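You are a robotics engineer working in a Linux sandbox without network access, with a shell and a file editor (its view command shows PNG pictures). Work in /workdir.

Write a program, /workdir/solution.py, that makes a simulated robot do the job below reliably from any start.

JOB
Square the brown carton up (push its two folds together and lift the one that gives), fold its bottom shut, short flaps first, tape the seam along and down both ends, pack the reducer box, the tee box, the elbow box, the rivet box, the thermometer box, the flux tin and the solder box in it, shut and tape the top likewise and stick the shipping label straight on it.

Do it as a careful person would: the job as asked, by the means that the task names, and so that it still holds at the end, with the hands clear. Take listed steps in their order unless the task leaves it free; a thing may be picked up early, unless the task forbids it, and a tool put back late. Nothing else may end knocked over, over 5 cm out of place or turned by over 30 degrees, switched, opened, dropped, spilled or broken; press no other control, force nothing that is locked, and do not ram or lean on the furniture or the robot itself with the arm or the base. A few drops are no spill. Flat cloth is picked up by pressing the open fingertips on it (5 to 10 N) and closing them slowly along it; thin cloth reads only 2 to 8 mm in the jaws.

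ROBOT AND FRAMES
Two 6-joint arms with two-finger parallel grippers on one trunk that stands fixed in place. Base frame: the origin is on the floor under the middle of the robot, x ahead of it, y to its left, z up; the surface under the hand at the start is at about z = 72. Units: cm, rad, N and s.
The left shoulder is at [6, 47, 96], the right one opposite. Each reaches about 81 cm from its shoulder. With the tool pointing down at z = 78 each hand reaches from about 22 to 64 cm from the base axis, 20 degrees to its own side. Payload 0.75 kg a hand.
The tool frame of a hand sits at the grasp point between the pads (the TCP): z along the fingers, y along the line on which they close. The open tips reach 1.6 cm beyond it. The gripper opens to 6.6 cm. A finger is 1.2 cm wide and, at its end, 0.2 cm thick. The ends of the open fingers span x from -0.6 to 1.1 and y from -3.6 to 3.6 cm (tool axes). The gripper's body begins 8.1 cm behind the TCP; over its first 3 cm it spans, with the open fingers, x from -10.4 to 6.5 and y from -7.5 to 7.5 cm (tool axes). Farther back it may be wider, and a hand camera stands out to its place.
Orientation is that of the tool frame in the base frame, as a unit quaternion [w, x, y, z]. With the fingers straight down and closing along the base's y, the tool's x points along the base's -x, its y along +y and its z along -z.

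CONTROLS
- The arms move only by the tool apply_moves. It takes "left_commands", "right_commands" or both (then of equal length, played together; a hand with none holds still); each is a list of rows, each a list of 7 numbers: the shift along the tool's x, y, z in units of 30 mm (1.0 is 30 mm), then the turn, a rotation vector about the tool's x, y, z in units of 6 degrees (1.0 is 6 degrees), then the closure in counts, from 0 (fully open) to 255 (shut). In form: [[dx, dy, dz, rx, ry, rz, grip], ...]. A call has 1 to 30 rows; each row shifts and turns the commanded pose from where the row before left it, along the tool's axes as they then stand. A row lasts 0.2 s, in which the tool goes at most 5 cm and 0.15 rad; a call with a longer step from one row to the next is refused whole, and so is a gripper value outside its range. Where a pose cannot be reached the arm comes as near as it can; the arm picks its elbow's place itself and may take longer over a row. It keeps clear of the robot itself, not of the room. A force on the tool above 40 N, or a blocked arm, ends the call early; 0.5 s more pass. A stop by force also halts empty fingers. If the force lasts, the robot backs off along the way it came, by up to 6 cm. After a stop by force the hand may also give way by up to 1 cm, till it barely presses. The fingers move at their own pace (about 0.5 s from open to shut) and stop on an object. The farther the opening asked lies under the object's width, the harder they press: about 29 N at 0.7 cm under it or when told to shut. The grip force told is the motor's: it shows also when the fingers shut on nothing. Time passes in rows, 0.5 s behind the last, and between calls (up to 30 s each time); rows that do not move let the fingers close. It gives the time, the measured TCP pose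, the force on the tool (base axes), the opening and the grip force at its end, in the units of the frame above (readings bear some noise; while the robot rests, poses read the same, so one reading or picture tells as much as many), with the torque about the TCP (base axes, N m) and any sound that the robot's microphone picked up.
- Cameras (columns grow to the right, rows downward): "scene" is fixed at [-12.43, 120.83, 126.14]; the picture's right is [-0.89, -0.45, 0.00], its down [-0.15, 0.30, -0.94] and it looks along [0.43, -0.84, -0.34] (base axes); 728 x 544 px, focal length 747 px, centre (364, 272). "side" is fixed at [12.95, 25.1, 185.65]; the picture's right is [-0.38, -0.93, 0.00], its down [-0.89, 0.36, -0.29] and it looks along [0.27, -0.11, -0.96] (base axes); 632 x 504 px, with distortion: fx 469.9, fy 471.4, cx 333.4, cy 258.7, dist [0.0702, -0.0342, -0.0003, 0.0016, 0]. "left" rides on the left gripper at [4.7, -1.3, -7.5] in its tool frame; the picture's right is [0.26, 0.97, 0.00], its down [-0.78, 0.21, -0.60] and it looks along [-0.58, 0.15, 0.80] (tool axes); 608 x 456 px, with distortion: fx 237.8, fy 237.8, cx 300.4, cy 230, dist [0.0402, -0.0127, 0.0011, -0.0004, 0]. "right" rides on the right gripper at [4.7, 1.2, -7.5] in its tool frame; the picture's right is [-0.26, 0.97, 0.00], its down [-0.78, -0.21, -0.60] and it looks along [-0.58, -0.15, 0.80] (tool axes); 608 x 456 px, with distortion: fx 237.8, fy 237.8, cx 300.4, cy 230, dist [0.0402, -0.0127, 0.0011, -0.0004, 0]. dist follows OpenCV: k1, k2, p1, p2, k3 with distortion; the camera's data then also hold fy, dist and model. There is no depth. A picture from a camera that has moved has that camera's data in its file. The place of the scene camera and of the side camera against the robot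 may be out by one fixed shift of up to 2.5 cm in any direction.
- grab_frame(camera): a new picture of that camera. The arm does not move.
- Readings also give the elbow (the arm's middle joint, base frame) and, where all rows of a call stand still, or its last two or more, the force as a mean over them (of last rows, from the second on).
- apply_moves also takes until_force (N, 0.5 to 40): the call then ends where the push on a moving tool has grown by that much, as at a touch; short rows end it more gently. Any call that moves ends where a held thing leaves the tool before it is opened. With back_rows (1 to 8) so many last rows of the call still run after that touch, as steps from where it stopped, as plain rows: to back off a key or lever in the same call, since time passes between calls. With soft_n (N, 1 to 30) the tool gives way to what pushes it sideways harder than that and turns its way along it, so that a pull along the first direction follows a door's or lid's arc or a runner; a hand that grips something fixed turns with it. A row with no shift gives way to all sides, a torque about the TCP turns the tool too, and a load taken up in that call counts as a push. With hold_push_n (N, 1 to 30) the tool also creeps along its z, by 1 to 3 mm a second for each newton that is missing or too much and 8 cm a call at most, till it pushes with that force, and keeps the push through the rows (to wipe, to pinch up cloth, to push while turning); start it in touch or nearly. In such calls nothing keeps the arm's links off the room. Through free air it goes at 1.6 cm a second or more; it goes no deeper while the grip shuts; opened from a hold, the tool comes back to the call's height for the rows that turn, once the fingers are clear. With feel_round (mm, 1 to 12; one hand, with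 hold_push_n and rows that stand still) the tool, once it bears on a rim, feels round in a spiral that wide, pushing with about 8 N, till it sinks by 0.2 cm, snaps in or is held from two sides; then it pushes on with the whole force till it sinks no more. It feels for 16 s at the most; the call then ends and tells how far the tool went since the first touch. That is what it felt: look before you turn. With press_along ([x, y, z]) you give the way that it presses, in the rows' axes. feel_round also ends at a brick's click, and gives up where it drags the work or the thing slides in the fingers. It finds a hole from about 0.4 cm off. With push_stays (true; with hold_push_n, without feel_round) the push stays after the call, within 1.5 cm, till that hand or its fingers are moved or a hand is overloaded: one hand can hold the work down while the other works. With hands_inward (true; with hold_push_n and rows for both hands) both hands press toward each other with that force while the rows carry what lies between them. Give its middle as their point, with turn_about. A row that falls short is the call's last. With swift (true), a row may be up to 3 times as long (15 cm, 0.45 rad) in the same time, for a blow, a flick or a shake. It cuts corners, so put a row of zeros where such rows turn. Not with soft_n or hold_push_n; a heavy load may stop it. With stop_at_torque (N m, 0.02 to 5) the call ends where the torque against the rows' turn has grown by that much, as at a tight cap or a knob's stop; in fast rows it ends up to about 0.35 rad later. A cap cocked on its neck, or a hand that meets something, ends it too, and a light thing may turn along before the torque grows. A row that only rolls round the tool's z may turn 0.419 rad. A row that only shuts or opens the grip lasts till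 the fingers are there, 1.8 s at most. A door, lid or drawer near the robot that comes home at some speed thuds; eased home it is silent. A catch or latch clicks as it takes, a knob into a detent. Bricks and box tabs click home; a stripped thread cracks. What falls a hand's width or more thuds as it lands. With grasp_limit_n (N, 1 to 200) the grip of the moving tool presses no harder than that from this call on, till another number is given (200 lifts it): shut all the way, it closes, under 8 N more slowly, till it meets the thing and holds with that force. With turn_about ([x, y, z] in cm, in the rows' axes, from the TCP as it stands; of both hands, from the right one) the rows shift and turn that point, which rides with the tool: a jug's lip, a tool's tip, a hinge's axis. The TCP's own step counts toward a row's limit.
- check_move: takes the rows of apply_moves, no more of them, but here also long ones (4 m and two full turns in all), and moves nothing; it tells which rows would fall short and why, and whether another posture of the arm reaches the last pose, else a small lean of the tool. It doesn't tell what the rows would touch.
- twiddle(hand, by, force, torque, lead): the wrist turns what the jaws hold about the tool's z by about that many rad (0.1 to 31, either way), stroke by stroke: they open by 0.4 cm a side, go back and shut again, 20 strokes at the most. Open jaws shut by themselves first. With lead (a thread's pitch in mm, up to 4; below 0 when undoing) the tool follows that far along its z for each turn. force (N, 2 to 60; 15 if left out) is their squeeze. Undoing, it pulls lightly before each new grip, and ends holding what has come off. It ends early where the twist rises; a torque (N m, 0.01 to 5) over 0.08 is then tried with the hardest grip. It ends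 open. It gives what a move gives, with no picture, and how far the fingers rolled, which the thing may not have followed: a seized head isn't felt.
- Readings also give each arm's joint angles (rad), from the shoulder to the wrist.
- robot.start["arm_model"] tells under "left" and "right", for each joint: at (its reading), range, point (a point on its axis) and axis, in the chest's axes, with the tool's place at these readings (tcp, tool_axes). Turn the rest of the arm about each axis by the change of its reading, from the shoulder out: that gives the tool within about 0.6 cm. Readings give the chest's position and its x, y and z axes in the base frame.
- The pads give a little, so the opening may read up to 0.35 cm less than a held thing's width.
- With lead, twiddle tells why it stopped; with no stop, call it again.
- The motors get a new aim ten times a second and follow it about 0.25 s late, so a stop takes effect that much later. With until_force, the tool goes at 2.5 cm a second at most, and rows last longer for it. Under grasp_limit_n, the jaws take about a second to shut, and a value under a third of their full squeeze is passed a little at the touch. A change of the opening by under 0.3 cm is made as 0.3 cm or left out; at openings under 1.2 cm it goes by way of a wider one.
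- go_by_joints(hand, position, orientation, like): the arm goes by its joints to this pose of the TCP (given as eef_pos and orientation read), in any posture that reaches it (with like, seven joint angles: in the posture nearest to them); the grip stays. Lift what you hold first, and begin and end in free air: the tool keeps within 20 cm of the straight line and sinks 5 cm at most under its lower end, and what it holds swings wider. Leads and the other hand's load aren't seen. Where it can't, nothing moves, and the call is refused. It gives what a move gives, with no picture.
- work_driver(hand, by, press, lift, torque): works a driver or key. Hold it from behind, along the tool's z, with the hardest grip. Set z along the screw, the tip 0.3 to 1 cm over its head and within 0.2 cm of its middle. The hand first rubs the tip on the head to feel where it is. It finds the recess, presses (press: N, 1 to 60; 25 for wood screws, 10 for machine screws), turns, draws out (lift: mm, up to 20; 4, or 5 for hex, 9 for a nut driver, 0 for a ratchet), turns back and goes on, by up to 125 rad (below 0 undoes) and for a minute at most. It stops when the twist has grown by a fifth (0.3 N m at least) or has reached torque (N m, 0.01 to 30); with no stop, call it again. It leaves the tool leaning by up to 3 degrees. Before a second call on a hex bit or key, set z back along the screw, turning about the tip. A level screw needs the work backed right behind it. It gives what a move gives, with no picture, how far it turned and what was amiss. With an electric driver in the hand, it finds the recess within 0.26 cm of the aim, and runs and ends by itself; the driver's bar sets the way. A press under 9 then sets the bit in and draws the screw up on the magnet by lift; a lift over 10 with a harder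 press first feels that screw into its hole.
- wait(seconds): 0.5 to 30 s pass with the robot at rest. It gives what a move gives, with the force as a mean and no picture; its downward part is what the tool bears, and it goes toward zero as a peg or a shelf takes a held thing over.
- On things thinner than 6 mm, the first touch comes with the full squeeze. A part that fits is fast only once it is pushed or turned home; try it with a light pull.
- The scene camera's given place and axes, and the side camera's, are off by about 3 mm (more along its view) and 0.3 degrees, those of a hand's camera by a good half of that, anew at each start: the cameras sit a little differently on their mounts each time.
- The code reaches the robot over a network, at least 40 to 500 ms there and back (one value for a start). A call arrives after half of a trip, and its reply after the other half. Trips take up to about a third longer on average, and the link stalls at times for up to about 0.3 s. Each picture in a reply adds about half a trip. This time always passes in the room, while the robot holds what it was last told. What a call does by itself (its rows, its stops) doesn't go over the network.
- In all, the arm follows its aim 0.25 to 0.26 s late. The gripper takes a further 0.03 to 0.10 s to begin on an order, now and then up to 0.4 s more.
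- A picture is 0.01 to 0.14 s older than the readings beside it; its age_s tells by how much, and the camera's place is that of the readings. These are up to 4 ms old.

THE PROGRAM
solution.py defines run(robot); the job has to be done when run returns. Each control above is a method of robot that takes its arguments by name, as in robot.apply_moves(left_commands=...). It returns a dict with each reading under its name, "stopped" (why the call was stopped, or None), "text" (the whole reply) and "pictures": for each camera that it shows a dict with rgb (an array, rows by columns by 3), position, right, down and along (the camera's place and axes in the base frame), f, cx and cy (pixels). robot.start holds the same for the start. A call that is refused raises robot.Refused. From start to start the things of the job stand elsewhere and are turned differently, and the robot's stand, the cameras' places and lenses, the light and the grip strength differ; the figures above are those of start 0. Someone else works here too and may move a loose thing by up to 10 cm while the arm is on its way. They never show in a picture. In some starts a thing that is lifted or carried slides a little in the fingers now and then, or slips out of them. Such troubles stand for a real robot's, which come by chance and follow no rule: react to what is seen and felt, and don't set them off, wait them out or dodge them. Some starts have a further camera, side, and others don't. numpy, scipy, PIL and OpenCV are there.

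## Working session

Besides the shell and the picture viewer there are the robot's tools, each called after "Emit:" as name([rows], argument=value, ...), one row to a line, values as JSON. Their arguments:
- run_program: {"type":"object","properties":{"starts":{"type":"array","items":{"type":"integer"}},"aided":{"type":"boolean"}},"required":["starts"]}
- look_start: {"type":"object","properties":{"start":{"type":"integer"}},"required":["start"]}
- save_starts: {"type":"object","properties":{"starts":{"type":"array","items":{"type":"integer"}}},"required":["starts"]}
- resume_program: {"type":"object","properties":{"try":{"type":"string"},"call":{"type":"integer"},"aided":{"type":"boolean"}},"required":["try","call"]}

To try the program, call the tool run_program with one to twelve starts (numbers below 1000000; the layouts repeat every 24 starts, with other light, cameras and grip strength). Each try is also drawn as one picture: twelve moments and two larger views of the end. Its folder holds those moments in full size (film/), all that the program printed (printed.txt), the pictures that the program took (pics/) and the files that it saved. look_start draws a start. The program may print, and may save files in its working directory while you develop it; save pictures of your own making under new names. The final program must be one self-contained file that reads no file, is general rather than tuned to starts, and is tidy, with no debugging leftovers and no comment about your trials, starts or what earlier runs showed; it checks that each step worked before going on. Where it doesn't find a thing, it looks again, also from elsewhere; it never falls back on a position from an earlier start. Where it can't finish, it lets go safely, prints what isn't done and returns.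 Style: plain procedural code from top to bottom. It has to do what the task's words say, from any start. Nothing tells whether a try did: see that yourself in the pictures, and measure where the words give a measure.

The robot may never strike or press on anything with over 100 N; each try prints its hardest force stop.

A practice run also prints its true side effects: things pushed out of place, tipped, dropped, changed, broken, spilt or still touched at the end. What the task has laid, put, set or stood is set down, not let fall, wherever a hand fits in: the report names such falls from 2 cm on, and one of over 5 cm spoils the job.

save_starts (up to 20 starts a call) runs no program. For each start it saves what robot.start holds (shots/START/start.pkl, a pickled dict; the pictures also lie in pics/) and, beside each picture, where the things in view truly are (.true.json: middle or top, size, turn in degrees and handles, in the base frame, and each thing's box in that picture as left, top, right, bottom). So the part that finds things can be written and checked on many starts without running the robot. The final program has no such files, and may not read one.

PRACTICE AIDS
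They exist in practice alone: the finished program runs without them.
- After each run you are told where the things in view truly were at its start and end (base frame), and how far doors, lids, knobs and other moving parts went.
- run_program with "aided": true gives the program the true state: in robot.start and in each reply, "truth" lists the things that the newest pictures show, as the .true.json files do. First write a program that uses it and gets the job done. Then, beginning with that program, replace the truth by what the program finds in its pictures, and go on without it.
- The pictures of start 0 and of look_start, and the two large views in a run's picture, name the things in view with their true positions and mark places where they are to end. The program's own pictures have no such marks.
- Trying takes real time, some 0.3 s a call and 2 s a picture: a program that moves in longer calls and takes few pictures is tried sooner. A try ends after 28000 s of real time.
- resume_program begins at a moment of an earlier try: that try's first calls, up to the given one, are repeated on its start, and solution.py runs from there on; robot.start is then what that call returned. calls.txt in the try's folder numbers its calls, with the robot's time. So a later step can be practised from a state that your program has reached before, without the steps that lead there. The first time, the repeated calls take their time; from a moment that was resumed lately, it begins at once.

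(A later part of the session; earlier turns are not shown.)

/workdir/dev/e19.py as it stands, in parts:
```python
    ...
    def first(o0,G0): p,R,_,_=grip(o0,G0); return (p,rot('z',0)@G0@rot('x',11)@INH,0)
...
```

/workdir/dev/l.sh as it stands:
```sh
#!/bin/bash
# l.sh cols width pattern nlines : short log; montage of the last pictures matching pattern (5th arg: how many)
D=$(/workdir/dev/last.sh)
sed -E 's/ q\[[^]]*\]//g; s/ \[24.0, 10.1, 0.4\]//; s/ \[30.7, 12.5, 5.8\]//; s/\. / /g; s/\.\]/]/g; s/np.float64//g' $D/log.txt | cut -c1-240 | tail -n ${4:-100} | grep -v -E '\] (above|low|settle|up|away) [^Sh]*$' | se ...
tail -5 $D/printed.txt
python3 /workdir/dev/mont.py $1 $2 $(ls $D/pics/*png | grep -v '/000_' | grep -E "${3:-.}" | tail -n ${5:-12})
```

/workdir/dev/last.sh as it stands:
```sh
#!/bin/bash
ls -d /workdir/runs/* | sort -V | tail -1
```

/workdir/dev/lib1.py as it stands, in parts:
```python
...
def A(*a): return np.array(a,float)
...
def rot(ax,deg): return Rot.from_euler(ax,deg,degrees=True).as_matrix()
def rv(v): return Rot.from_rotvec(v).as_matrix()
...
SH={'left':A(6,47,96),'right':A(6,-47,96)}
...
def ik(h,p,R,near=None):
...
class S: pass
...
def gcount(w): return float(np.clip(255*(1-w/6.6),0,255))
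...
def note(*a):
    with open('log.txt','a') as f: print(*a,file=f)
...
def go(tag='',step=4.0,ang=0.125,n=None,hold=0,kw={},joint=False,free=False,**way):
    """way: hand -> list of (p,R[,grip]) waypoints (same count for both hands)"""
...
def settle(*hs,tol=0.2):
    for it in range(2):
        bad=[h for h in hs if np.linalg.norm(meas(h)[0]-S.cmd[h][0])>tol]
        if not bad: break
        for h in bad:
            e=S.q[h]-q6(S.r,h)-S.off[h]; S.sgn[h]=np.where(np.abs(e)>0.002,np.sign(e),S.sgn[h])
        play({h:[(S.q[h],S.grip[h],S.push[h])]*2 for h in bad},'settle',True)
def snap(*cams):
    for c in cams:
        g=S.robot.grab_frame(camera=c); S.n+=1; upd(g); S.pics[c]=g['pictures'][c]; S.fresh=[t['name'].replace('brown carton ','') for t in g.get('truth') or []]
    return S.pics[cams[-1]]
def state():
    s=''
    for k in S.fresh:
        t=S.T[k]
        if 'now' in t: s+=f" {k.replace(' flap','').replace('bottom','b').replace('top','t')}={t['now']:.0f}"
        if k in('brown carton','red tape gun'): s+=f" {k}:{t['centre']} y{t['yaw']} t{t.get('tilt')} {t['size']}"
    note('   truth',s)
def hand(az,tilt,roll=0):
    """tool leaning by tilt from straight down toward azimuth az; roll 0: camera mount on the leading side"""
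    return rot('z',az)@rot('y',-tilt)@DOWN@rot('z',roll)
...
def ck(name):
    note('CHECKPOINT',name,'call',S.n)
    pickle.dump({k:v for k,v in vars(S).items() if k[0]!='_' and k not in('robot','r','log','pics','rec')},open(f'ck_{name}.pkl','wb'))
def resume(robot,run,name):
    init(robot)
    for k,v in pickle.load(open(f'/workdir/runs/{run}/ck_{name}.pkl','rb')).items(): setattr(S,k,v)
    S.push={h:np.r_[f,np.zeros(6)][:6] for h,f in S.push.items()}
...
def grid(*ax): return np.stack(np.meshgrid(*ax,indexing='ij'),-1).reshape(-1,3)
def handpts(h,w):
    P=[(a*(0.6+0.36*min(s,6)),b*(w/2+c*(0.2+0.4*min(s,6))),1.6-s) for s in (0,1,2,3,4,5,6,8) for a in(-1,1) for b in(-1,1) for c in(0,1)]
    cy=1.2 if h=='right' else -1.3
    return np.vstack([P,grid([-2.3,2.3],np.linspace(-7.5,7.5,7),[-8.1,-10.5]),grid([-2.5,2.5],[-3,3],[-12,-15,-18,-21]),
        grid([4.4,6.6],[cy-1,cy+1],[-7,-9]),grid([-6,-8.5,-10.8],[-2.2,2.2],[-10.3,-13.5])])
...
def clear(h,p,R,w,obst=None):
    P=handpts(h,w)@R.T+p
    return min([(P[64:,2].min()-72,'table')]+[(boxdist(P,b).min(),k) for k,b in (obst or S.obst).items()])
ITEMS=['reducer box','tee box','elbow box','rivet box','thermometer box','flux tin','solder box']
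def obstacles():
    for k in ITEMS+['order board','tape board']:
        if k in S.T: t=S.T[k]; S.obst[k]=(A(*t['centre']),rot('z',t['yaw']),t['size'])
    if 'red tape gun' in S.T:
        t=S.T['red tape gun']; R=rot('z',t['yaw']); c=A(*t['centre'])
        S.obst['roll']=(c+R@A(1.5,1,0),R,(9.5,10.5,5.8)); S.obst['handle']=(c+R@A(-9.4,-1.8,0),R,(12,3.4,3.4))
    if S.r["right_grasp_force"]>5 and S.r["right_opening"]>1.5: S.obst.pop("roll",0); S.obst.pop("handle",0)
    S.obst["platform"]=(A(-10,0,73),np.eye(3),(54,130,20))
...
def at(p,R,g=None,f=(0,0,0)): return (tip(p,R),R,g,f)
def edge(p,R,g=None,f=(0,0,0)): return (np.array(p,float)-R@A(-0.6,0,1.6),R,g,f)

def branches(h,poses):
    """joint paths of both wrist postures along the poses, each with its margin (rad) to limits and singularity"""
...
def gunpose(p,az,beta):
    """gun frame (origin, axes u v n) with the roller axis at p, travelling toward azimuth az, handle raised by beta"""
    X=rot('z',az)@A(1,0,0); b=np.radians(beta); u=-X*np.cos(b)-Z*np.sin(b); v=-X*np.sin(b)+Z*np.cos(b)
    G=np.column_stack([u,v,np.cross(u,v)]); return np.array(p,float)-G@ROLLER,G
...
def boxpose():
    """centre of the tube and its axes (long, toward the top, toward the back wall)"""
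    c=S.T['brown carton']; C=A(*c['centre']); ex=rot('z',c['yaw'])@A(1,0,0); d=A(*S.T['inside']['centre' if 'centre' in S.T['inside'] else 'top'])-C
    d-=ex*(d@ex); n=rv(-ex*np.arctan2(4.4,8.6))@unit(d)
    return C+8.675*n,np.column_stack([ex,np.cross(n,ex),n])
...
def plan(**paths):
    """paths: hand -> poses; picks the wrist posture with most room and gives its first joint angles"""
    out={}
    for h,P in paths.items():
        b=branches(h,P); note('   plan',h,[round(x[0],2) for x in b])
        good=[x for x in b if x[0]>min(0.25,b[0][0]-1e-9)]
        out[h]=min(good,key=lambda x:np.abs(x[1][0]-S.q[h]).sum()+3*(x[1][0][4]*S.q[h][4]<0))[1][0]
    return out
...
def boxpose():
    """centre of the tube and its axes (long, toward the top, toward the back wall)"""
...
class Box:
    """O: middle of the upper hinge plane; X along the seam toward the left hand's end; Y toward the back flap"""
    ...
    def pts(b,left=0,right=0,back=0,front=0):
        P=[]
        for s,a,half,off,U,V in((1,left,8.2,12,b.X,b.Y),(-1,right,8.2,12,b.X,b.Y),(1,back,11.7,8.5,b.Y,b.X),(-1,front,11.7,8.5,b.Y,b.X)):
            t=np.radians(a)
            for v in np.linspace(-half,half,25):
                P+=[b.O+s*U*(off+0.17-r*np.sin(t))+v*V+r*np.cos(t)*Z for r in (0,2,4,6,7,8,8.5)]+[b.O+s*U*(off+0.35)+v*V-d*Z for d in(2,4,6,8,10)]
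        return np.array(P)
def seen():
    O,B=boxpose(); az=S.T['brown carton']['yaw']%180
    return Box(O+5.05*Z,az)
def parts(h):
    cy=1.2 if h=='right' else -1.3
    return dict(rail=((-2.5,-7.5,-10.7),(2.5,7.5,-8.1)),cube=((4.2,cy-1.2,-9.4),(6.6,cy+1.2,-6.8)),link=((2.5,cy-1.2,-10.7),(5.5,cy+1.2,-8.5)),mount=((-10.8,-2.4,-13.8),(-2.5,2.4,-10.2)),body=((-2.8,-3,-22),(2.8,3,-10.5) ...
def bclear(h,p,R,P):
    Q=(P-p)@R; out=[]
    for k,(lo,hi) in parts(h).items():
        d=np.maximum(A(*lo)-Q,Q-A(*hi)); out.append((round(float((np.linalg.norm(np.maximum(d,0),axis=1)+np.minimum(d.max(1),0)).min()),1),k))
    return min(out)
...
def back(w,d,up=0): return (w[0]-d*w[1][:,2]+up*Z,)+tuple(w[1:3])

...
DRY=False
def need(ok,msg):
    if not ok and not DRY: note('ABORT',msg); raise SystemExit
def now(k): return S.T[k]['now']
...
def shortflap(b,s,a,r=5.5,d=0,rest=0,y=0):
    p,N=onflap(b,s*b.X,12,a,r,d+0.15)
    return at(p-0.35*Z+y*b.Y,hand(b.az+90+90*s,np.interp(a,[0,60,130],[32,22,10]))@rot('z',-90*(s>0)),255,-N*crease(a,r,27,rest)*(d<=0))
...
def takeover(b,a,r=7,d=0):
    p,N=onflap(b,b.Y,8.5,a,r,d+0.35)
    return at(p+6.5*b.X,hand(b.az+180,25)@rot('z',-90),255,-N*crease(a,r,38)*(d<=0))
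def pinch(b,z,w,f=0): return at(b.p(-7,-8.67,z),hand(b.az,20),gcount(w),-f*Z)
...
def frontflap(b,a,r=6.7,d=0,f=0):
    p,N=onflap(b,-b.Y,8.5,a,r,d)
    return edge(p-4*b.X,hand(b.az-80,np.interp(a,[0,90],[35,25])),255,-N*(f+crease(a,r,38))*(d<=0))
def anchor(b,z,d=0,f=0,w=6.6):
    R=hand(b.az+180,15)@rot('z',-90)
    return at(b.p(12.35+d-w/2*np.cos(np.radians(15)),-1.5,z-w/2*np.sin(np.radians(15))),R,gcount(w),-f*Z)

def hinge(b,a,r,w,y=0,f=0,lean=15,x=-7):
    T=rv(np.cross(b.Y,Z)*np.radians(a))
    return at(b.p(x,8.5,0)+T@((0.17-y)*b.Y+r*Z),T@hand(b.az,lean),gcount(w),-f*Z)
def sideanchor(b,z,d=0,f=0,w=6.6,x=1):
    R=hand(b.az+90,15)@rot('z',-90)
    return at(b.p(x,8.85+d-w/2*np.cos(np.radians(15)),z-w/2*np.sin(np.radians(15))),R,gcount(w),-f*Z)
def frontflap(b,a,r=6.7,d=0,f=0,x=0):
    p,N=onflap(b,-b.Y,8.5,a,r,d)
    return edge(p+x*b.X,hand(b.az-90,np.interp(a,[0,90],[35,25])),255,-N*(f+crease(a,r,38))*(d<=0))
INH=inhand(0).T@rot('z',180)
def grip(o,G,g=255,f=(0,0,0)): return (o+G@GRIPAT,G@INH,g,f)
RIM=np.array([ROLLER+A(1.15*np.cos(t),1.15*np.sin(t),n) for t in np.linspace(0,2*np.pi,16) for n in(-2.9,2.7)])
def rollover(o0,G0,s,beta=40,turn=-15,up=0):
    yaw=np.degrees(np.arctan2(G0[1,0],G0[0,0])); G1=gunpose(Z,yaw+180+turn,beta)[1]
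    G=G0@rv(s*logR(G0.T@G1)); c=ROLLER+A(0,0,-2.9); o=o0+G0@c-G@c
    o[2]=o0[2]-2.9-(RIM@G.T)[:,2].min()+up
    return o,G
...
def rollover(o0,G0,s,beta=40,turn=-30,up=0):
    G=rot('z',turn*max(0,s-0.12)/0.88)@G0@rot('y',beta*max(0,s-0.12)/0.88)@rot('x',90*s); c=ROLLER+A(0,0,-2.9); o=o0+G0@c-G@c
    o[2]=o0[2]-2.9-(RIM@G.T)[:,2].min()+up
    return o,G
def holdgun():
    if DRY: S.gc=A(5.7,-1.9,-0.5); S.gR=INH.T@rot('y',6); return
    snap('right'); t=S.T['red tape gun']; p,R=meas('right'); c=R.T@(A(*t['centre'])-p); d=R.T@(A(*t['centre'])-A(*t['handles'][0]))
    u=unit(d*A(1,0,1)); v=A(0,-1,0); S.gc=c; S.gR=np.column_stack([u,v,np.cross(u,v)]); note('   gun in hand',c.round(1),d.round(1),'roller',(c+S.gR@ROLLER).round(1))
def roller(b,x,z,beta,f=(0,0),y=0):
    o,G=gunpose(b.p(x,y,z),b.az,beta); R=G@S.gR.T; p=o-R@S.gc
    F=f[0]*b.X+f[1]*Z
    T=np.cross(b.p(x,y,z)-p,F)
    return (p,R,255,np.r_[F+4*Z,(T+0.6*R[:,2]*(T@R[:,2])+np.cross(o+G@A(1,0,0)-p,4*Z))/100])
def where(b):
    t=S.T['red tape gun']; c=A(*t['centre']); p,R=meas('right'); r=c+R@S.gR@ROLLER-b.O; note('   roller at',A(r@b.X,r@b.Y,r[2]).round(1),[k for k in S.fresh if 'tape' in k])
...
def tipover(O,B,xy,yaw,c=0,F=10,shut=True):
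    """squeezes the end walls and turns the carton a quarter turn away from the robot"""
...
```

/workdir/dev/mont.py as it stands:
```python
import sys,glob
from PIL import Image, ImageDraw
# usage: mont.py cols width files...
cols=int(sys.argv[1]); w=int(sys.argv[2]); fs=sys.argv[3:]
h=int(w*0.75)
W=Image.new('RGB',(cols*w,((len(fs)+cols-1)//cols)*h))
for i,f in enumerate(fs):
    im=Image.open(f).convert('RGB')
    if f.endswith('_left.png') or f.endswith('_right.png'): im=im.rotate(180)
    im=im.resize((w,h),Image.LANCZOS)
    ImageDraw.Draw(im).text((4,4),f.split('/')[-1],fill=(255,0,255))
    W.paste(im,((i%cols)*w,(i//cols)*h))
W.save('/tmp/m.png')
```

```bash
cd /workdir
cat >> dev/lib1.py <<'E'
SLOTS={'reducer box':(-7.9,1),'tee box':(-8.0,-1),'elbow box':(8.1,1),'rivet box':(7.9,-1),'thermometer box':(0.3,1),'flux tin':(-1.8,-1),'solder box':(3.0,-1)}
SLOTS={'reducer box':(-8.0,1),'tee box':(8.1,-1),'elbow box':(8.2,1),'rivet box':(-8.4,-1),'thermometer box':(0.3,1),'flux tin':(-3.2,-1),'solder box':(1.9,-1)}
def packplan(b,c,yaw,size,x,side):
    l,w,h=size; best=None; floor=b.O[2]-9.75; phi=np.radians(20)
    for m in(1,-1):
        th=np.interp(m*x,[-8,-4,0,4,8],[-24,-5,12,22,32])
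        for turn,tilt in[(a,t) for a in((0,90,180,270) if l<5 else (0,180)) for t in(0,12,-12)]:
            Rp=hand(yaw+turn,np.clip(th,-22,27)); pp=c+(h/2-1.1)*Z-0.7*Rp[:,2]; inh=Rp.T@(c-pp)
            Rp=rv(rot('z',yaw+turn)[:,0]*np.radians(tilt))@Rp; pp=c+(h/2-1.1)*Z-0.7*Rp[:,2]
            g=gcount(min(6.6,w+2)); down=[]
            for dz,s,dx in((21,0.4,3),(14,0.8,2),(10,1,1.5),(4,1,1.2),(1,1,0),(0,1,0)):
                R=rv(np.cross(b.Y,Z)*phi*side*s)@hand(b.az+90-90*m,th*(0.5+0.5*s if th<0 else 1)); cc=b.p(x-dx*np.sign(x)*(abs(x)>6),side*3.8*s,0); cc[2]=floor+h/2*np.cos(phi)+w/2*np.sin(phi)+dz; p=cc-R@inh
                down.append((p,R))
            P=[(pp+9*Z,Rp),(pp,Rp),(pp+21*Z,Rp)]+down
            for mg,Q in branches('left',P):
                if Q is None: continue
                room=bclear('left',pp,Rp,S.P)
                sc=min(mg,0.4)+0.3*min(Q[:,2].min(),1.2)-0.03*np.abs(Q[0]-S.q['left']).sum()-0.3*(Q[0][4]*S.q['left'][4]<0)+0.1*min(2,clear('left',pp,Rp,6.6)[0])+0.2*min(1,bclear('left',p,R,S.P)[0])+0.4*min(1.5,room[0])-0.02*abs(tilt)
                if best is None or sc>best[0]: best=(sc,Q[0],P,g,(m,turn,tilt,round(mg,2),Q[:,2].min().round(2),bclear('left',p,R,S.P),room))
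    note('   plan',best[4])
    return best[1:4]
def inner(b,s,a,r=6.5,d=0):
    t=np.radians(a); N=s*b.Y*np.cos(t)-Z*np.sin(t); p=b.p(0,s*8.5,0)+r*(Z*np.cos(t)+s*b.Y*np.sin(t))-(d+0.6+0.7*max(0,1-a/20))*N
    R=rv(b.Y*np.radians(-25*s*0))@hand(b.az-90*s,8); R=rv(np.cross(-Z,-s*b.X)*np.radians(22))@R
    return at(p,R,255,N*38/7.5*min(1,a/8)*(d<=0))
E
cat > dev/e30.py <<'E'
def run(robot):
    resume(robot,'049_start8','lying'); obstacles()
    O,B=boxpose(); O,B=tipover(O,B,A(36.5,2.5),-90,2.5)
    b=seen() if not DRY else Box((36.5,2.5,82.8),90); S.P=b.pts(); note(b.O,b.az)
    W=lambda a,d=0,up=0: {h:back(inner(b,s,a,d=d),0,up) if up else inner(b,s,a,d=d) for h,s in(('left',1),('right',-1))}
    q=plan(**{h:[W(0,1.2,5)[h],W(0)[h],W(32)[h]] for h in SH})
    go('up',left=(S.cmd['left'][0]+8*Z,),right=(S.cmd['right'][0]+8*Z,))
    go('above',joint=q,free=True,**W(0,1.2,5)); go('low',step=2,**W(0,1.2))
    go('spread',step=1,**{h:[W(a)[h] for a in(0,8,20,32)] for h in SH}); snap('side'); state()
    go('off',step=1.5,**{h:[W(10,1)[h],W(10,1,6)[h]] for h in SH}); snap('side'); state()
    p,R=S.cmd['right']; go('away',right=(p+A(3,-25,4),))
    ck('spread')
    for k in ITEMS:
        b=b if DRY else seen(); S.P=b.pts(0,0,-12,-12); t=S.T[k]; S.obst.pop(k)
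        q,P,g=packplan(b,A(*t['centre']),t['yaw'],t['size'],*SLOTS[k])
        go('above',joint={'left':ik('left',*P[2],q)},free=True,left=P[2]+(g,)); go('low',free=True,left=back(P[1],0,4.5)); go('low',step=1.5,left=P[1])
        go('shut',n=2,hold=2,left=(None,None,255))
        need(go('lift',free=True,left=P[2:4]),'lift')
        need(go('down',step=1.5,left=P[4:]),'down')
        go('open',n=2,hold=1,left=(None,None,gcount(t['size'][1]+1.5)))
        need(go('up',step=2.5,left=P[-3:2:-1]),'up'); snap('left'); state(); note('   ',k,{a:S.T[k].get(a) for a in('centre','yaw','tilt')})
    go('away',left=(A(35,35,105),hand(-40,10))); snap('side'); state()
    ck('packed')
E
cat dev/lib1.py dev/e30.py > solution.py; python3 dev/dry.py 049_start8 lying
```

```text
HOP left
HOP right
plan left [(0.45), (-1.65)]
plan right [(0.41), (-1.78)]
plan left [(0.5), (0.02)]
plan right [(0.67), (0.19)]
HANDCLEAR above (0.3, 'cube', 0)
HANDCLEAR low (0.3, 'cube', 0)
CHECKPOINT spread call 249
plan (1, 0, 0, (0.33), (0.93), (1.3, 'cube'), (23.4, 'rail'))
plan (-1, 0, 0, (0.16), (0.65), (0.9, 'rail'), (24.6, 'rail'))
plan (-1, 0, 0, (0.29), (0.84), (0.8, 'rail'), (15.7, 'rail'))
plan (1, 0, 0, (0.18), (0.82), (0.8, 'rail'), (17.2, 'rail'))
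plan (-1, 0, 0, (0.44), (1.14), (1.6, 'rail'), (7.4, 'rail'))
plan (-1, 270, 0, (0.3), (1.05), (0.9, 'rail'), (9.9, 'mount'))
plan (-1, 180, 12, (0.31), (0.94), (1.7, 'rail'), (2.3, 'rail'))
CHECKPOINT packed call 314
time 178
```

```bash
cd /workdir; sed -i 's/@hand(b.az-90\*s,8)/@hand(b.az-90*s,0)/' dev/lib1.py; cat dev/lib1.py dev/e30.py > solution.py; python3 dev/dry.py 049_start8 lying | grep -v plan
```

```text
HOP left
HOP right
CHECKPOINT spread call 249
CHECKPOINT packed call 314
time 178
```

Emit:
resume_program(try="049_start8", call=229, aided=true)

```text
start 8: the program ran to its end; ended at 623 s after 85 calls; force stops 0; side effects: none; picture: runs/052_start8/film.png
truly, at the start (base frame, cm): brown carton middle [45.4, 2.7, 72.2], turned -90.0 degrees; reducer box middle [32.1, 45.3, 75.2], turned 9.0 degrees; brown carton inside top [41.0, 2.7, 80.8], turned -90.0 degrees; tee box middle [42.4, 46.7, 74.8], turned 4.0 degrees; elbow box middle [33.1, 37.6, 74.6], turned 8.0 degrees; rivet box middle [43.5, 39.0, 74.5], turned 11.0 degrees; thermometer box middle [34.2, 29.9, 74.7], turned 5.0 degrees; flux tin middle [44.5, 31.2, 74.6], turned 7.0 degrees; solder box middle [35.2, 22.1, 75.0], turned 10.0 degrees; shipping label middle [54.9, -49.4, 80.7], turned -80.0 degrees; brown carton front bottom flap middle [36.1, 2.7, 72.2], turned to 0.0 degrees (shut 90.0, open 0.0); brown carton left bottom flap middle [36.4, 6.2, 72.9], turned to 0.0 degrees (shut 90.0, open 0.0); brown carton back bottom flap middle [36.1, -14.3, 73.2], turned to 0.0 degrees (shut 90.0, open 0.0); brown carton left wall middle [45.4, 6.2, 72.9], turned to 2.0 degrees (shut 90.0, open 0.0); order board middle [38.8, 34.4, 72.6], turned 7.0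 degrees; brown carton back wall middle [45.5, -14.3, 73.2], turned to 178.0 degrees (shut 90.0, open 0.0)
truly, at the end (base frame, cm): brown carton middle [44.3, 2.8, 77.2], turned -92.0 degrees; reducer box middle [39.9, -4.8, 74.7], turned 84.0 degrees; brown carton inside top [35.6, 3.2, 72.8], turned -92.0 degrees; tee box middle [31.7, 11.3, 74.3], turned -90.0 degrees; elbow box middle [39.8, 10.3, 74.1], turned -94.0 degrees; rivet box middle [31.4, -5.3, 74.0], turned 89.0 degrees; thermometer box middle [39.6, 3.0, 74.0], turned -91.0 degrees; flux tin middle [30.4, -0.3, 74.0], turned 0.0 degrees; solder box middle [31.1, 4.8, 75.3], turned 81.0 degrees; shipping label middle [54.9, -49.4, 80.7], turned -81.0 degrees; brown carton right top flap middle [35.1, -9.3, 86.2], turned to 0.0 degrees (shut 90.0, open 0.0); brown carton right wall middle [35.1, -9.4, 77.2], turned to 87.7 degrees (shut 90.0, open 0.0); brown carton left top flap middle [36.1, 15.0, 86.2], turned to 0.0 degrees (shut 90.0, open 0.0); brown carton back top flap middle [26.3, 2.9, 86.6], turned to -9.0 degrees (shut 90.0, open 0.0); red tape gun middle [46.9, -33.7, 76.1], turned 11.0 degrees; brown carton front top flap middle [45.1, 2.7, 86.6], turned to -10.4 degrees (shut 90.0, open 0.0)
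truly, parts that move: brown carton front bottom flap turns from 90 (shut) to 0 (open) degrees: 0 at the start, 0 to 90.2 on the way, 90 at the end; brown carton left bottom flap turns from 90 (shut) to 0 (open) degrees: 0 at the start, 0 to 90 on the way, 89.7 at the end; brown carton back bottom flap turns from 90 (shut) to 0 (open) degrees: 0 at the start, 0 to 90.3 on the way, 90 at the end; brown carton left wall turns from 90 (shut) to 0 (open) degrees: 2 at the start, 2 to 87.7 on the way, 87.7 at the end; brown carton back wall turns from 90 (shut) to 0 (open) degrees: 178 at the start, 92.3 to 178 on the way, 92.3 at the end; brown carton right bottom flap turns from 90 (shut) to 0 (open) degrees: 90 at the start, 89.7 to 90 on the way, 89.7 at the end; brown carton right wall turns from 90 (shut) to 0 (open) degrees: 87.7 at the start, 87.7 to 87.7 on the way, 87.7 at the end; brown carton left top flap turns from 90 (shut) to 0 (open) degrees: 0 at the start, 0 to 0 on the way, 0 at the end
```

```bash
cd /workdir; dev/l.sh 3 600 'left|side' 120 3 | grep -v -E 'plan|shut|\] open|lift|hop' | sed -E 's/ (left|right|back) wall=[0-9]*//g; s/ (left|right|front|back) b=90//g' | cut -c1-150
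```

```text
[232 424] in l p[38.5 16.9 81.2] d[-0.1 -0.1 0 ] a0 F[-4 12 4] o3.0 r p[40.2 -10.5 81.4] d[-0.3 0.4 0.2] a1 F[-4 -13 7] o2.9
[233 427] carry l p[36 16.5 85.9] d[-0.2 -0.1 0 ] a1 F[-4 8 0] o3.0 r p[35.5 -10.7 85.9] d[-0.7 0.5 0.1] a1 F[-5 -9 1] o3.0
   truth  C:[43.9, 3.2, 89.2] y-91.0 t135
[235 431] carry l p[36.7 16.2 80.8] d[-0.2 -0.3 0.3] a1 F[-6 12 7] o2.9 r p[36.7 -10.9 81 ] d[-0.2 0.5 0.4] a1 F[-7 -15 7] o3.0
   truth  C:[44.6, 2.9, 77.2] y-90.0 t90
[237 433] out l p[36.4 19.3 80.1] d[-0.5 0.4 -0.5] a1 F[5 -1 -4] o3.0 r p[36.7 -14 80.3] d[-0.2 -0.1 -0.3] a1 F[4 3 -6] o3.0
   truth  C:[44.6, 2.9, 77.2] y-90.0 t90
[36    2.62 82.25] 90.0
[245 451] spread l p[46.5 2.6 89.1] d[-0.9 -0.6 -0.5] a1 F[-15 7 3] r p[25.4 1.7 89.2] d[0.8 -0.3 -0.4] a1 F[9 6 0]
   truth  C:[44.3, 2.6, 77.2] y-92.0 t90 front t=-26 back t=-24
[247 454] off l p[43.6 3.1 95.5] d[-0.1 -0.1 -0.9] a1 F[0 -1 -4] r p[28.3 1.9 95.7] d[-0 -0.1 -0.7] a1 F[0 1 -4]
   truth  C:[44.3, 2.8, 77.2] y-92.0 t90 front t=-10 back t=-9
CHECKPOINT spread call 249
[255 475] down l p[38.8 -5 76.9] d[0.1 0 0.3] a1 F[-4 8 6] o4.4
   truth  C:[44.3, 2.8, 77.2] y-92.0 t90 front t=-10 back t=-9
    reducer box {'centre': [39.2, -4.7, 74.7], 'yaw': 87.0, 'tilt': 0}
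[264 499] down l p[32.7 10.6 76 ] d[0.1 -0.1 0.1] a1 F[-6 9 6] o4.3
   truth  C:[44.3, 2.8, 77.2] y-92.0 t90 back t=-9 front t=-10
    tee box {'centre': [31.9, 10.7, 74.3], 'yaw': -91.0, 'tilt': 0}
[273 523] down l p[39.6 10.3 75.6] d[0.2 -0.2 0.2] a0 F[-4 6 7] o4.1
   truth  C:[44.3, 2.8, 77.2] y-92.0 t90 front t=-10 back t=-9
    elbow box {'centre': [39.8, 10.3, 74.1], 'yaw': -94.0, 'tilt': 0}
[282 547] down l p[32.1 -5.2 75.5] d[0.3 -0 0.4] a1 F[-5 9 5] o3.5
   truth  C:[44.3, 2.7, 77.2] y-92.0 t90 back t=-9 front t=-10
    rivet box {'centre': [31.4, -5.0, 74.0], 'yaw': 90.0, 'tilt': 0}
[291 570] down l p[39 3.2 75.9] d[-0 0.1 0.2] a0 F[-5 6 9] o4.3
   truth  C:[44.3, 2.7, 77.2] y-92.0 t90 front t=-10 back t=-9
    thermometer box {'centre': [39.5, 3.0, 74.0], 'yaw': -91.0, 'tilt': 3}
[300 591] down l p[32.2 0 75.5] d[0.2 0.1 0 ] a0 F[-4 7 3] o4.2
   truth  C:[44.3, 2.7, 77.2] y-92.0 t90 back t=-9 front t=-10
    flux tin {'centre': [31.7, 0.1, 74.0], 'yaw': -5.0, 'tilt': 7}
[309 614] down l p[32.2 4.3 77.4] d[-0.2 -0.5 1.2] a1 F[0 -1 19] o4.3
   truth  C:[44.3, 2.8, 77.2] y-92.0 t90 back t=-9 front t=-10
    solder box {'centre': [31.1, 4.8, 75.3], 'yaw': 81.0, 'tilt': 52}
   truth  C:[44.3, 2.8, 77.2] y-92.0 t90 back t=-9 gun:[46.9, -33.7, 76.1] y11.0 t0 front t=-10
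CHECKPOINT packed call 314
```

```bash
cd /workdir; D=$(dev/last.sh); python3 dev/mont.py 3 600 $(ls $D/pics/*png | tail -3)
```

```text
(no output)
```

View /tmp/m.png

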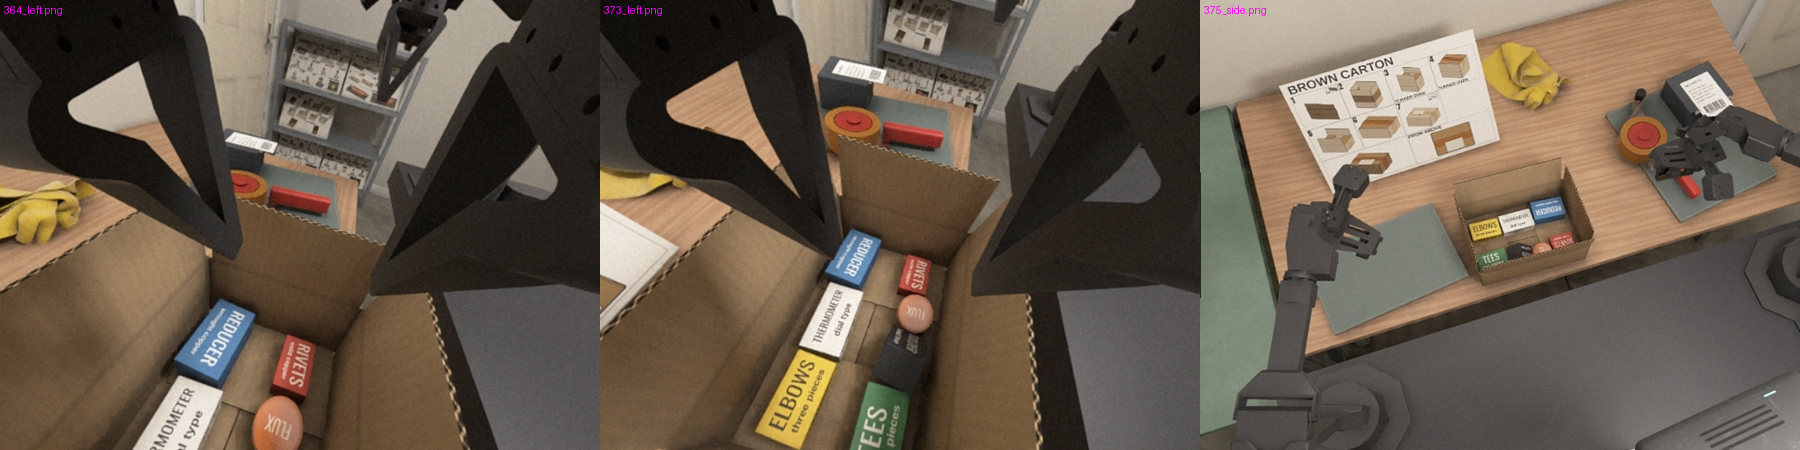

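```bash
cd /workdir
python3 - <<'E'
import json,glob
for f in glob.glob('/workdir/shots/8/**/*.true.json',recursive=True):
    d=json.load(open(f)); d=d if isinstance(d,list) else d.get('things',d)
    for t in d:
        if 'label' in t['name'] or 'feed' in t['name']: print(f[-22:],t)
E
cat > dev/e31.py <<'E'
def run(robot):
    resume(robot,'052_start8','packed'); obstacles()
    c=A(*S.T['shipping label']['centre']); yaw=S.T['shipping label']['yaw']+90; u=rot('z',yaw)@A(1,0,0); v=np.cross(Z,u)
    for p,R in((c-9*u+4*Z,hand(yaw,50)),(c-4*u+11*v+3*Z,hand(yaw-60,45)),):
        go('look',joint=plan(right=[(p,R),(p+Z,R)]),right=(p,R,0)); snap('right'); note(S.T['shipping label'])
E
cat dev/lib1.py dev/e31.py > solution.py; python3 dev/dry.py 052_start8 packed
```

```text
ics/000_side.true.json {'name': 'shipping label', 'centre': [54.9, -49.4, 80.7], 'size': [7.6, 11.4, 0.0], 'yaw': -80.0, 'tilt': 0, 'foot_top_z': [80.6, 80.8], 'box': [505, 80, 563, 134]}
cs/000_scene.true.json {'name': 'shipping label', 'centre': [54.9, -49.4, 80.7], 'size': [7.6, 11.4, 0.0], 'yaw': -80.0, 'tilt': 0, 'foot_top_z': [80.6, 80.8], 'box': [336, 196, 395, 205]}
cs/000_right.true.json {'name': 'shipping label', 'centre': [54.9, -49.4, 80.7], 'size': [7.6, 11.4, 0.0], 'yaw': -80.0, 'tilt': 0, 'foot_top_z': [80.6, 80.8], 'box': [45, 334, 96, 356]}
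ics/000_left.true.json {'name': 'shipping label', 'centre': [54.9, -49.4, 80.7], 'size': [7.6, 11.4, 0.0], 'yaw': -80.0, 'tilt': 0, 'foot_top_z': [80.6, 80.8]}
HOP right
plan right [(0.65), (0.34)]
plan right [(0.74), (0.74)]
time 11
```

Emit:
resume_program(try="052_start8", call=314, aided=true)

```text
start 8: the program ran to its end; ended at 632 s after 5 calls; force stops 0; side effects: none; picture: runs/053_start8/film.png
truly, at the start (base frame, cm): brown carton middle [45.4, 2.7, 72.2], turned -90.0 degrees; reducer box middle [32.1, 45.3, 75.2], turned 9.0 degrees; brown carton inside top [41.0, 2.7, 80.8], turned -90.0 degrees; tee box middle [42.4, 46.7, 74.8], turned 4.0 degrees; elbow box middle [33.1, 37.6, 74.6], turned 8.0 degrees; rivet box middle [43.5, 39.0, 74.5], turned 11.0 degrees; thermometer box middle [34.2, 29.9, 74.7], turned 5.0 degrees; flux tin middle [44.5, 31.2, 74.6], turned 7.0 degrees; solder box middle [35.2, 22.1, 75.0], turned 10.0 degrees; shipping label middle [54.9, -49.4, 80.7], turned -80.0 degrees; brown carton front bottom flap middle [36.1, 2.7, 72.2], turned to 0.0 degrees (shut 90.0, open 0.0); brown carton left bottom flap middle [36.4, 6.2, 72.9], turned to 0.0 degrees (shut 90.0, open 0.0); brown carton back bottom flap middle [36.1, -14.3, 73.2], turned to 0.0 degrees (shut 90.0, open 0.0); brown carton left wall middle [45.4, 6.2, 72.9], turned to 2.0 degrees (shut 90.0, open 0.0); order board middle [38.8, 34.4, 72.6], turned 7.0 degrees; brown carton back wall middle [45.5, -14.3, 73.2], turned to 178.0 degrees (shut 90.0, open 0.0)
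truly, at the end (base frame, cm): brown carton middle [44.3, 2.9, 77.2], turned -92.0 degrees; reducer box middle [39.8, -4.8, 74.7], turned 83.0 degrees; brown carton inside top [35.6, 3.2, 72.8], turned -92.0 degrees; tee box middle [31.7, 11.3, 74.3], turned -89.0 degrees; elbow box middle [39.8, 10.3, 74.1], turned -95.0 degrees; rivet box middle [31.3, -5.4, 74.0], turned 88.0 degrees; thermometer box middle [39.5, 2.9, 74.0], turned -89.0 degrees; flux tin middle [30.4, -0.5, 74.1], turned -2.0 degrees; solder box middle [30.7, 3.6, 74.7], turned 17.0 degrees; shipping label middle [54.9, -49.4, 80.7], turned -81.0 degrees; red tape gun middle [46.9, -33.7, 76.1], turned 11.0 degrees; tape board middle [46.9, -43.6, 72.6], turned -81.0 degrees; label feeder middle [57.5, -49.0, 76.9], turned -81.0 degrees; brown carton left top flap middle [36.0, 15.0, 86.2], turned to 0.0 degrees (shut 90.0, open 0.0); order board middle [38.8, 34.4, 72.6], turned 7.0 degrees; brown carton right top flap middle [35.3, -9.3, 86.2], turned to 0.0 degrees (shut 90.0, open 0.0)
truly, parts that move: brown carton front bottom flap turns from 90 (shut) to 0 (open) degrees: 0 at the start, 0 to 90.2 on the way, 90 at the end; brown carton left bottom flap turns from 90 (shut) to 0 (open) degrees: 0 at the start, 0 to 89.9 on the way, 89.7 at the end; brown carton back bottom flap turns from 90 (shut) to 0 (open) degrees: 0 at the start, 0 to 90.1 on the way, 90 at the end; brown carton left wall turns from 90 (shut) to 0 (open) degrees: 2 at the start, 2 to 87.7 on the way, 87.7 at the end; brown carton back wall turns from 90 (shut) to 0 (open) degrees: 178 at the start, 92.3 to 178 on the way, 92.3 at the end; brown carton right wall turns from 90 (shut) to 0 (open) degrees: 87.7 at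 the start, 87.7 to 87.7 on the way, 87.7 at the end; brown carton right top flap turns from 90 (shut) to 0 (open) degrees: 0 at the start, 0 to 0 on the way, 0 at the end; brown carton left top flap turns from 90 (shut) to 0 (open) degrees: 0 at the start, 0 to 0 on the way, 0 at the end
```

```bash
cd /workdir; D=$(dev/last.sh); python3 dev/mont.py 2 800 $(ls $D/pics/*png | tail -2)
```

```text
(no output)
```

View /tmp/m.png

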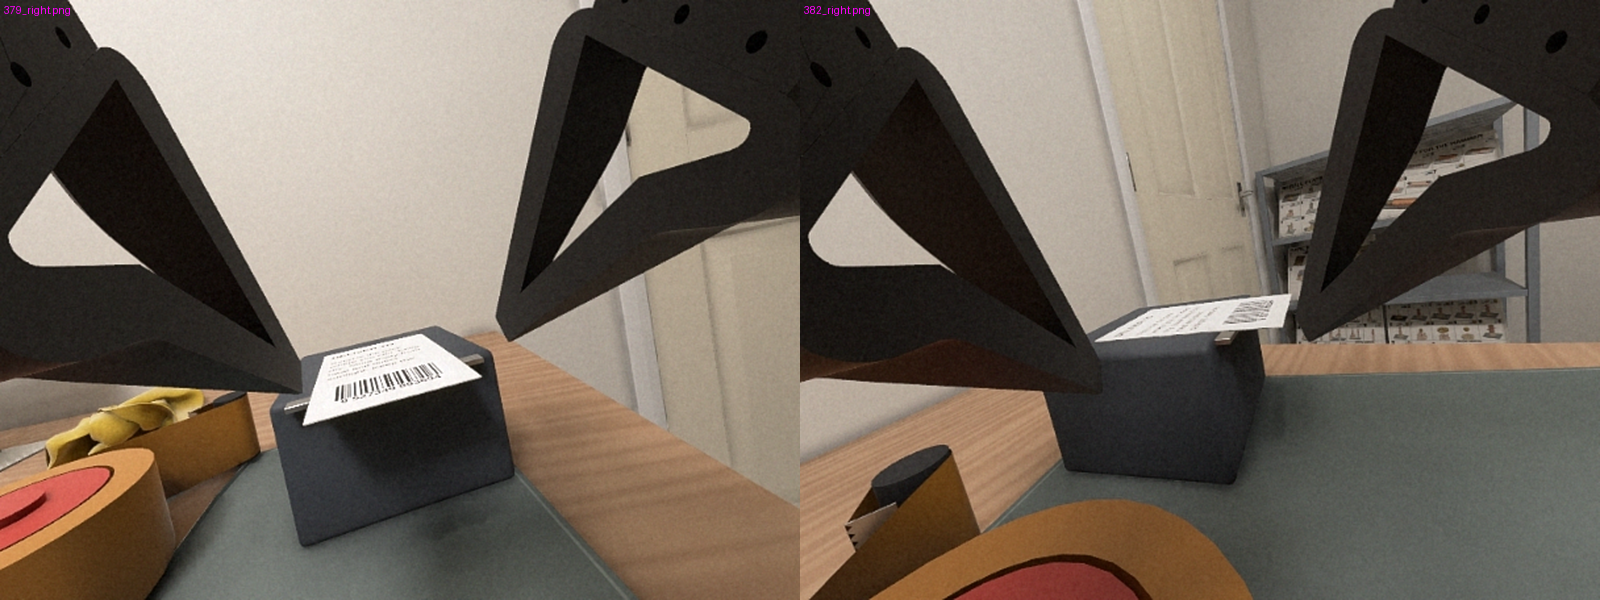

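```bash
cd /workdir; D=$(dev/last.sh); cut -c1-200 $D/log.txt; grep -h -o '"name": "\(label feeder\|tape board\)"[^}]*' -r $D shots/8 | sort -u | head -3
```

```text
   plan right [np.float64(0.65), np.float64(0.34)]
[315 627] look r p[45.8 -50.8 84.6] d[-0.2 0. -0.1] a0 F[1. -0. 2.] o6.6 q[-0.2 0.2 2.5 2.3 0.5 -2.7]
{'name': 'shipping label', 'centre': [54.9, -49.4, 80.7], 'size': [7.6, 11.4, 0.0], 'yaw': -81.0, 'tilt': 0, 'foot_top_z': [80.6, 80.8]}
   plan right [np.float64(0.74), np.float64(0.74)]
[317 630] hop r p[48.9 -39.4 83.5] d[-0.3 -0.2 -0.2] a1 F[-4. -2. 2.] o6.6 q[0.5 0.5 1.9 2. -0.9 -1. ]
[318 631] look r p[48.9 -39.4 83.5] d[-0.3 -0.3 -0.2] a1 F[1. -1. 2.] o6.6 q[0.5 0.5 1.9 2. -0.9 -1. ]
{'name': 'shipping label', 'centre': [54.9, -49.4, 80.7], 'size': [7.6, 11.4, 0.0], 'yaw': -81.0, 'tilt': 0, 'foot_top_z': [80.6, 80.8]}
```

```bash
cd /workdir; cat >> dev/lib1.py <<'E'
def gunpts():
    t=np.linspace(0,2*np.pi,12,endpoint=False)
    P=[(3.8+5.35*np.cos(a),0.9+5.35*np.sin(a),n) for a in t for n in(-2.9,2.7)]+[(u,v,n) for u in np.linspace(-15.3,-3,5) for v in(-2.9,-0.7) for n in(-1.7,1.7)]+list(RIM[::3])+[(-4,3,-2.9),(-4,-4,-2.9),(9,-3,2.7)]
    return S.gc+np.array(P)@S.gR.T
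def hclear(l,r):
    P=np.vstack([grid(*[np.linspace(a,b,5) for a,b in zip(lo,hi)]) for lo,hi in parts('right').values()]+[handpts('right',3)[:64]]+([gunpts()] if getattr(S,'gun',0) else []))@r[1].T+r[0]
    F=handpts('left',6.6)[:64]@l[1].T+l[0]
    return min(bclear('left',l[0],l[1],P),(round(float(np.linalg.norm(P[:,None]-F[None],axis=2).min()),1),'finger'))
E
cat > dev/e32.py <<'E'
def run(robot):
    resume(robot,'052_start8','packed'); obstacles()
    for k in ITEMS: S.obst.pop(k,0)
    b=seen(); b2=Box((39,2,b.O[2]),150); note(b.O,b.az); S.P=b.pts(0,0,-10,-10)
    q=plan(left=[back(shortflap(b,1,-10,7,d=1),4),shortflap(b,1,112),anchor(b,9),anchor(b,0),takeover(b,45),takeover(b,90)],right=[back(shortflap(b,-1,-10,7,d=1),4),shortflap(b,-1,112),hinge(b,0,10,4),hinge(b,50,0,4)])
    go('above',joint=q,free=True,left=back(shortflap(b,1,-10,7,d=1),4),right=back(shortflap(b,-1,-10,7,d=1),4))
    go('low',free=True,step=2,left=shortflap(b,1,-10,7,d=1),right=shortflap(b,-1,-10,7,d=1)); S.P=b.pts(90,90,-10,-10)
    arc=((0,6.5),(20,6.9),(40,7),(60,6.6))
    go('both',step=1,left=[shortflap(b,1,a,r) for a,r in arc+((80,6),(100,5.5),(115,5.2))],right=[shortflap(b,-1,a,r) for a,r in arc]); snap('side'); state()
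    go('over',step=2,left=[shortflap(b,1,85,5.5,rest=62),shortflap(b,1,58,5.5,d=0.5),shortflap(b,1,58,5.5,d=3),anchor(b,8,0.8),anchor(b,5,0.8)])
    go('near',step=1,left=[anchor(b,2,0.6,2),anchor(b,-0.3,0.4,5),anchor(b,-0.3,0,5)])
    go('far',step=1,right=[shortflap(b,-1,a,r) for a,r in((80,6),(100,5.5),(118,5.2))]); snap('side'); state()
    need(now('right top flap')>95,'far flap')
    if not DRY: b=seen()
    go('over',step=2.5,right=[shortflap(b,-1,85,5.5,rest=62),shortflap(b,-1,58,5.5,d=0.5),shortflap(b,-1,58,5.5,d=4),at(b.p(-7,3,10.5),hand(b.az,15),gcount(5)),hinge(b,0,10.5,5,-0.6)])
    go('low',step=2.5,free=True,right=[hinge(b,0,7,5,-0.6),hinge(b,0,4,4,0.2)]); settle('right')
    go('press',step=1,right=hinge(b,0,-0.2,2.8,0.2,4))
    go('pinch',n=3,hold=2,right=hinge(b,0,-0.2,0,f=4)); snap('side'); state()
    S.P=b.pts(90,90,90); go('fold',step=0.5,ang=0.08,right=[hinge(b,a,-0.2,0,f=3) for a in(20,40,51)]); snap('side'); state()
    ck('first'); S.P=b.pts(90,90,54)
    go('over',step=2,free=True,left=[anchor(b,2,0.8),anchor(b,9,0.8),takeover(b,46,d=3),takeover(b,46,d=0.8)]); go('take',step=0.6,left=takeover(b,53))
    go('open',n=2,hold=1,right=hinge(b,50,0.3,1.4)); w=hinge(b,50,4.5,1.4,x=-17)
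    go('out',step=1.5,right=[hinge(b,50,3,1.4,x=-8),hinge(b,50,4.2,1.4,x=-11),w,(w[0]+8*Z-2*b.X,)]); snap('side'); state()
    S.P=b.pts(90,90,90)
    go('back',step=0.8,left=[takeover(b,a) for a in(65,78,93)]); snap('side'); state()
    if not DRY: b=seen()
    mid=[Box(b.O+(b2.O-b.O)*s,b.az+(b2.az-b.az)*s) for s in np.linspace(0,1,6)]
    def pin(b,z,w,f=0,y=0): return at(b.p(-7,-8.67-y,z),hand(b.az,20),gcount(w),-f*Z)
    go('above',joint=True,free=True,right=pin(b,11,5,y=1)); go('low',free=True,right=pin(b,3,5,y=0.7)); go('pinch',n=3,hold=2,right=pin(b,3,0))
    go('off',step=1.5,left=[takeover(b,70,d=0.2),takeover(b,50,d=0.2),takeover(b,40,d=3)]); S.P=b2.pts(85,85,46)
    go('away',left=(S.cmd['left'][0]+A(0,14,6),)); snap('side'); state()
    go('yaw',step=1.5,ang=0.09,right=[pinch(m,3.2,0) for m in mid[1:]]); go('set',n=2,right=pinch(b2,3,0,3)); snap('side'); state()
    ck('yawed')
    b=b2 if DRY else seen(); S.P=b.pts(90,90,90); note(b.O,b.az)
    q=plan(left=[sideanchor(b,8.5,0.8),sideanchor(b,0)]); go('above',joint=q,free=True,left=sideanchor(b,8.5,0.8))
    go('back',step=1,left=[sideanchor(b,5,0.8,2),sideanchor(b,0.2,0.5,8),sideanchor(b,0.1,0,8)]); snap('side'); state()
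    go('open',n=2,hold=1,right=pinch(b2,3,4)); go('up',right=pin(b2,11,4,y=0.7))
    go('above',joint=True,free=True,right=back(frontflap(b,-18,d=1),4)); go('low',free=True,right=frontflap(b,-18,d=1)); S.P=b.pts(90,90,90,90)
    go('front',step=1,right=[frontflap(b,a) for a in(-8,5,20,40,60,75)]+[frontflap(b,92,f=3)]); snap('side'); state()
    go('off',step=2,right=[frontflap(b,60,d=0.3),frontflap(b,40,d=2),back(frontflap(b,30,d=4),12)],left=[sideanchor(b,3,0.8),sideanchor(b,8,0.8),(sideanchor(b,8,0.8)[0]+A(-5,12,3),)]); snap('side','scene'); state()
    ck('loose')
    if not DRY: b=seen()
    S.P=b.pts(90,90,50,50); t=S.T['red tape gun']; o0=A(*t['centre']); G0=rot('z',t['yaw'])
    def first(o0,G0): p,R,_,_=grip(o0,G0); return (p+0.4*Z,G0@rot('x',11)@INH,gcount(5.5))
    P=[back(first(o0,G0),10),first(o0,G0)]+[grip(*rollover(o0,G0,s)) for s in np.linspace(0.12,1,8)]
    q=[x for x in branches('right',P) if x[1][0][4]<0][0]; note('   plan',q[0])
    go('away',right=(S.cmd['right'][0]+A(5,-20,4),))
    go('above',joint={'right':q[1][0]},free=True,right=P[0]); snap('right'); state(); S.obst.pop('roll',0); S.obst.pop('handle',0)
    t=S.T['red tape gun']; o0=A(*t['centre']); G0=rot('z',t['yaw'])
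    go('low',free=True,right=back(first(o0,G0),4)); go('low',free=True,step=1.5,right=first(o0,G0)); settle('right')
    go('shut',n=3,hold=3,right=(None,None,255))
    W=lambda s,up=0: grip(*rollover(o0,G0,s,up=up),f=2.5*Z)
    go('roll',step=2,ang=0.1,right=[W(s) for s in np.linspace(0.15,0.85,7)])
    go('lift',step=2,ang=0.1,right=[grip(*rollover(o0,G0,1,up=u),f=4*Z) for u in(3,10)])
    go('near',step=3,ang=0.1,right=grip(*gunpose(b.p(-19,0,2),b.az,85),f=4*Z)); holdgun(); S.gun=1
    def top(z,w,f=0): return at(b.p(7.5,0,z),hand(b.az+180,25),gcount(w),-f*Z)
    def side(z,f=0,x=-3,y=5.8): return edge(b.p(x,y,z),hand(b.az+120,30),gcount(3),-f*Z)
    q=plan(left=[top(8,6.6),top(0,3),side(3)]); S.P=b.pts(90,90,90,90)
    go('above',joint=q,free=True,left=top(8,6.6)); go('close',step=1,left=[top(5.3,6.6),top(3,6.6,8),top(0.7,6.6,16),top(0.6,6.6,20)]); snap('side'); state()
    if not DRY: b=seen()
    S.b=(b.O,b.az)
    go('turn',step=2,free=True,right=roller(b,-15.5,-5.5,100)); ck('wall')
    go('touch',step=0.5,hold=2,right=[roller(b,-13.5,-5.5,100),roller(b,-13.5,-5.5,100,(7,0))])
    go('upw',step=0.5,right=roller(b,-13.5,0,100,(7,0)))
    go('round',step=0.5,right=[roller(b,-13.3,1.3,95,(5,0)),roller(b,-12.2,1.5,90,(3,-3)),roller(b,-11,1.35,85,(2,-10))])
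    go('top',step=0.7,right=roller(b,-3,1.35,85,(2,-10))); snap('side'); where(b)
    go('lift',step=1.5,left=[top(0.6,6.6),top(5,6.6),at(b.p(9,11,5),hand(b.az+150,25))])
    go('top',step=1,right=roller(b,9,1.35,85,(2,-10))); snap('side'); where(b); state()
    go('over',step=2.5,free=True,left=side(4)); go('press',step=1,left=[side(0.2),side(0.2,15)])
    ck('edge')
    go('round',step=0.5,right=[roller(b,11.3,1.35,65,(2,-9)),roller(b,13,1.2,48,(2,-6)),roller(b,14,0.3,42,(0,-3)),roller(b,13.8,-0.8,39,(0,-2))]); snap('scene'); where(b); state()
    go('down',step=0.5,right=[roller(b,13.5,-1.5,38,(-6,-2)),roller(b,13.5,-5.2,38,(-6,-2))]); snap('scene'); where(b); state()
    ck('tail')
    need(go('cut',step=0.7,right=[roller(b,13.5+max(0,be-61)*0.04,-5.2,be,(-6,0)) for be in(50,60,70,80)]),'cut'); snap('scene'); where(b)
    need(go('off',step=1.5,right=[roller(b,15.8,-4.5,88),roller(b,15.5,3.5,88)]),'off')
    p,R=S.cmd['left']; go('up',left=[(p+5*Z,),(p+A(0,22,12),)])
    def W(s,up=0,f=2.5):
        o,G=rollover(o0,G0,s,up=up); R=G@INH; return (o-R@S.gc,R,255,f*Z)
    need(go('home',step=3,ang=0.1,right=[roller(b,-10,4,80),roller(b,-18,4,60),W(1,12,4),W(0.85,3,4)]),'home')
    go('unroll',step=2,ang=0.1,right=[W(s) for s in np.linspace(0.85,0.13,7)]); snap('right'); state()
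    go('open',n=2,hold=1,right=W(0.13,f=0)[:2]+(gcount(4.5),)); go('up',right=back(S.cmd['right'],12)); S.gun=0; snap('right','side','scene'); state()
    ck('taped')
E
cat dev/lib1.py dev/e32.py > solution.py; python3 dev/dry.py 052_start8 packed
```

```text
HOP right
plan left [(0.69), (-0.06)]
plan right [(0.56), (-1.68)]
BOXCLEAR press right (0.2, 'rail', 4)
BOXCLEAR pinch right (0.2, 'rail', 0)
BOXCLEAR fold right (0.2, 'rail', 12)
CHECKPOINT first call 331
BOXCLEAR open right (0.3, 'rail', 0)
BOXCLEAR out right (0.3, 'rail', 4)
CHECKPOINT yawed call 347
plan left [(0.5), (-0.03)]
CHECKPOINT loose call 359
plan 0.07964341380115059
plan left [(0.6), (-1.35)]
CHECKPOINT wall call 375
CHECKPOINT edge call 385
CHECKPOINT tail call 390
limit right [ 0.11  0.21  1.91 -2.99 -1.01 -0.2 ]
CHECKPOINT taped call 402
time 167
```

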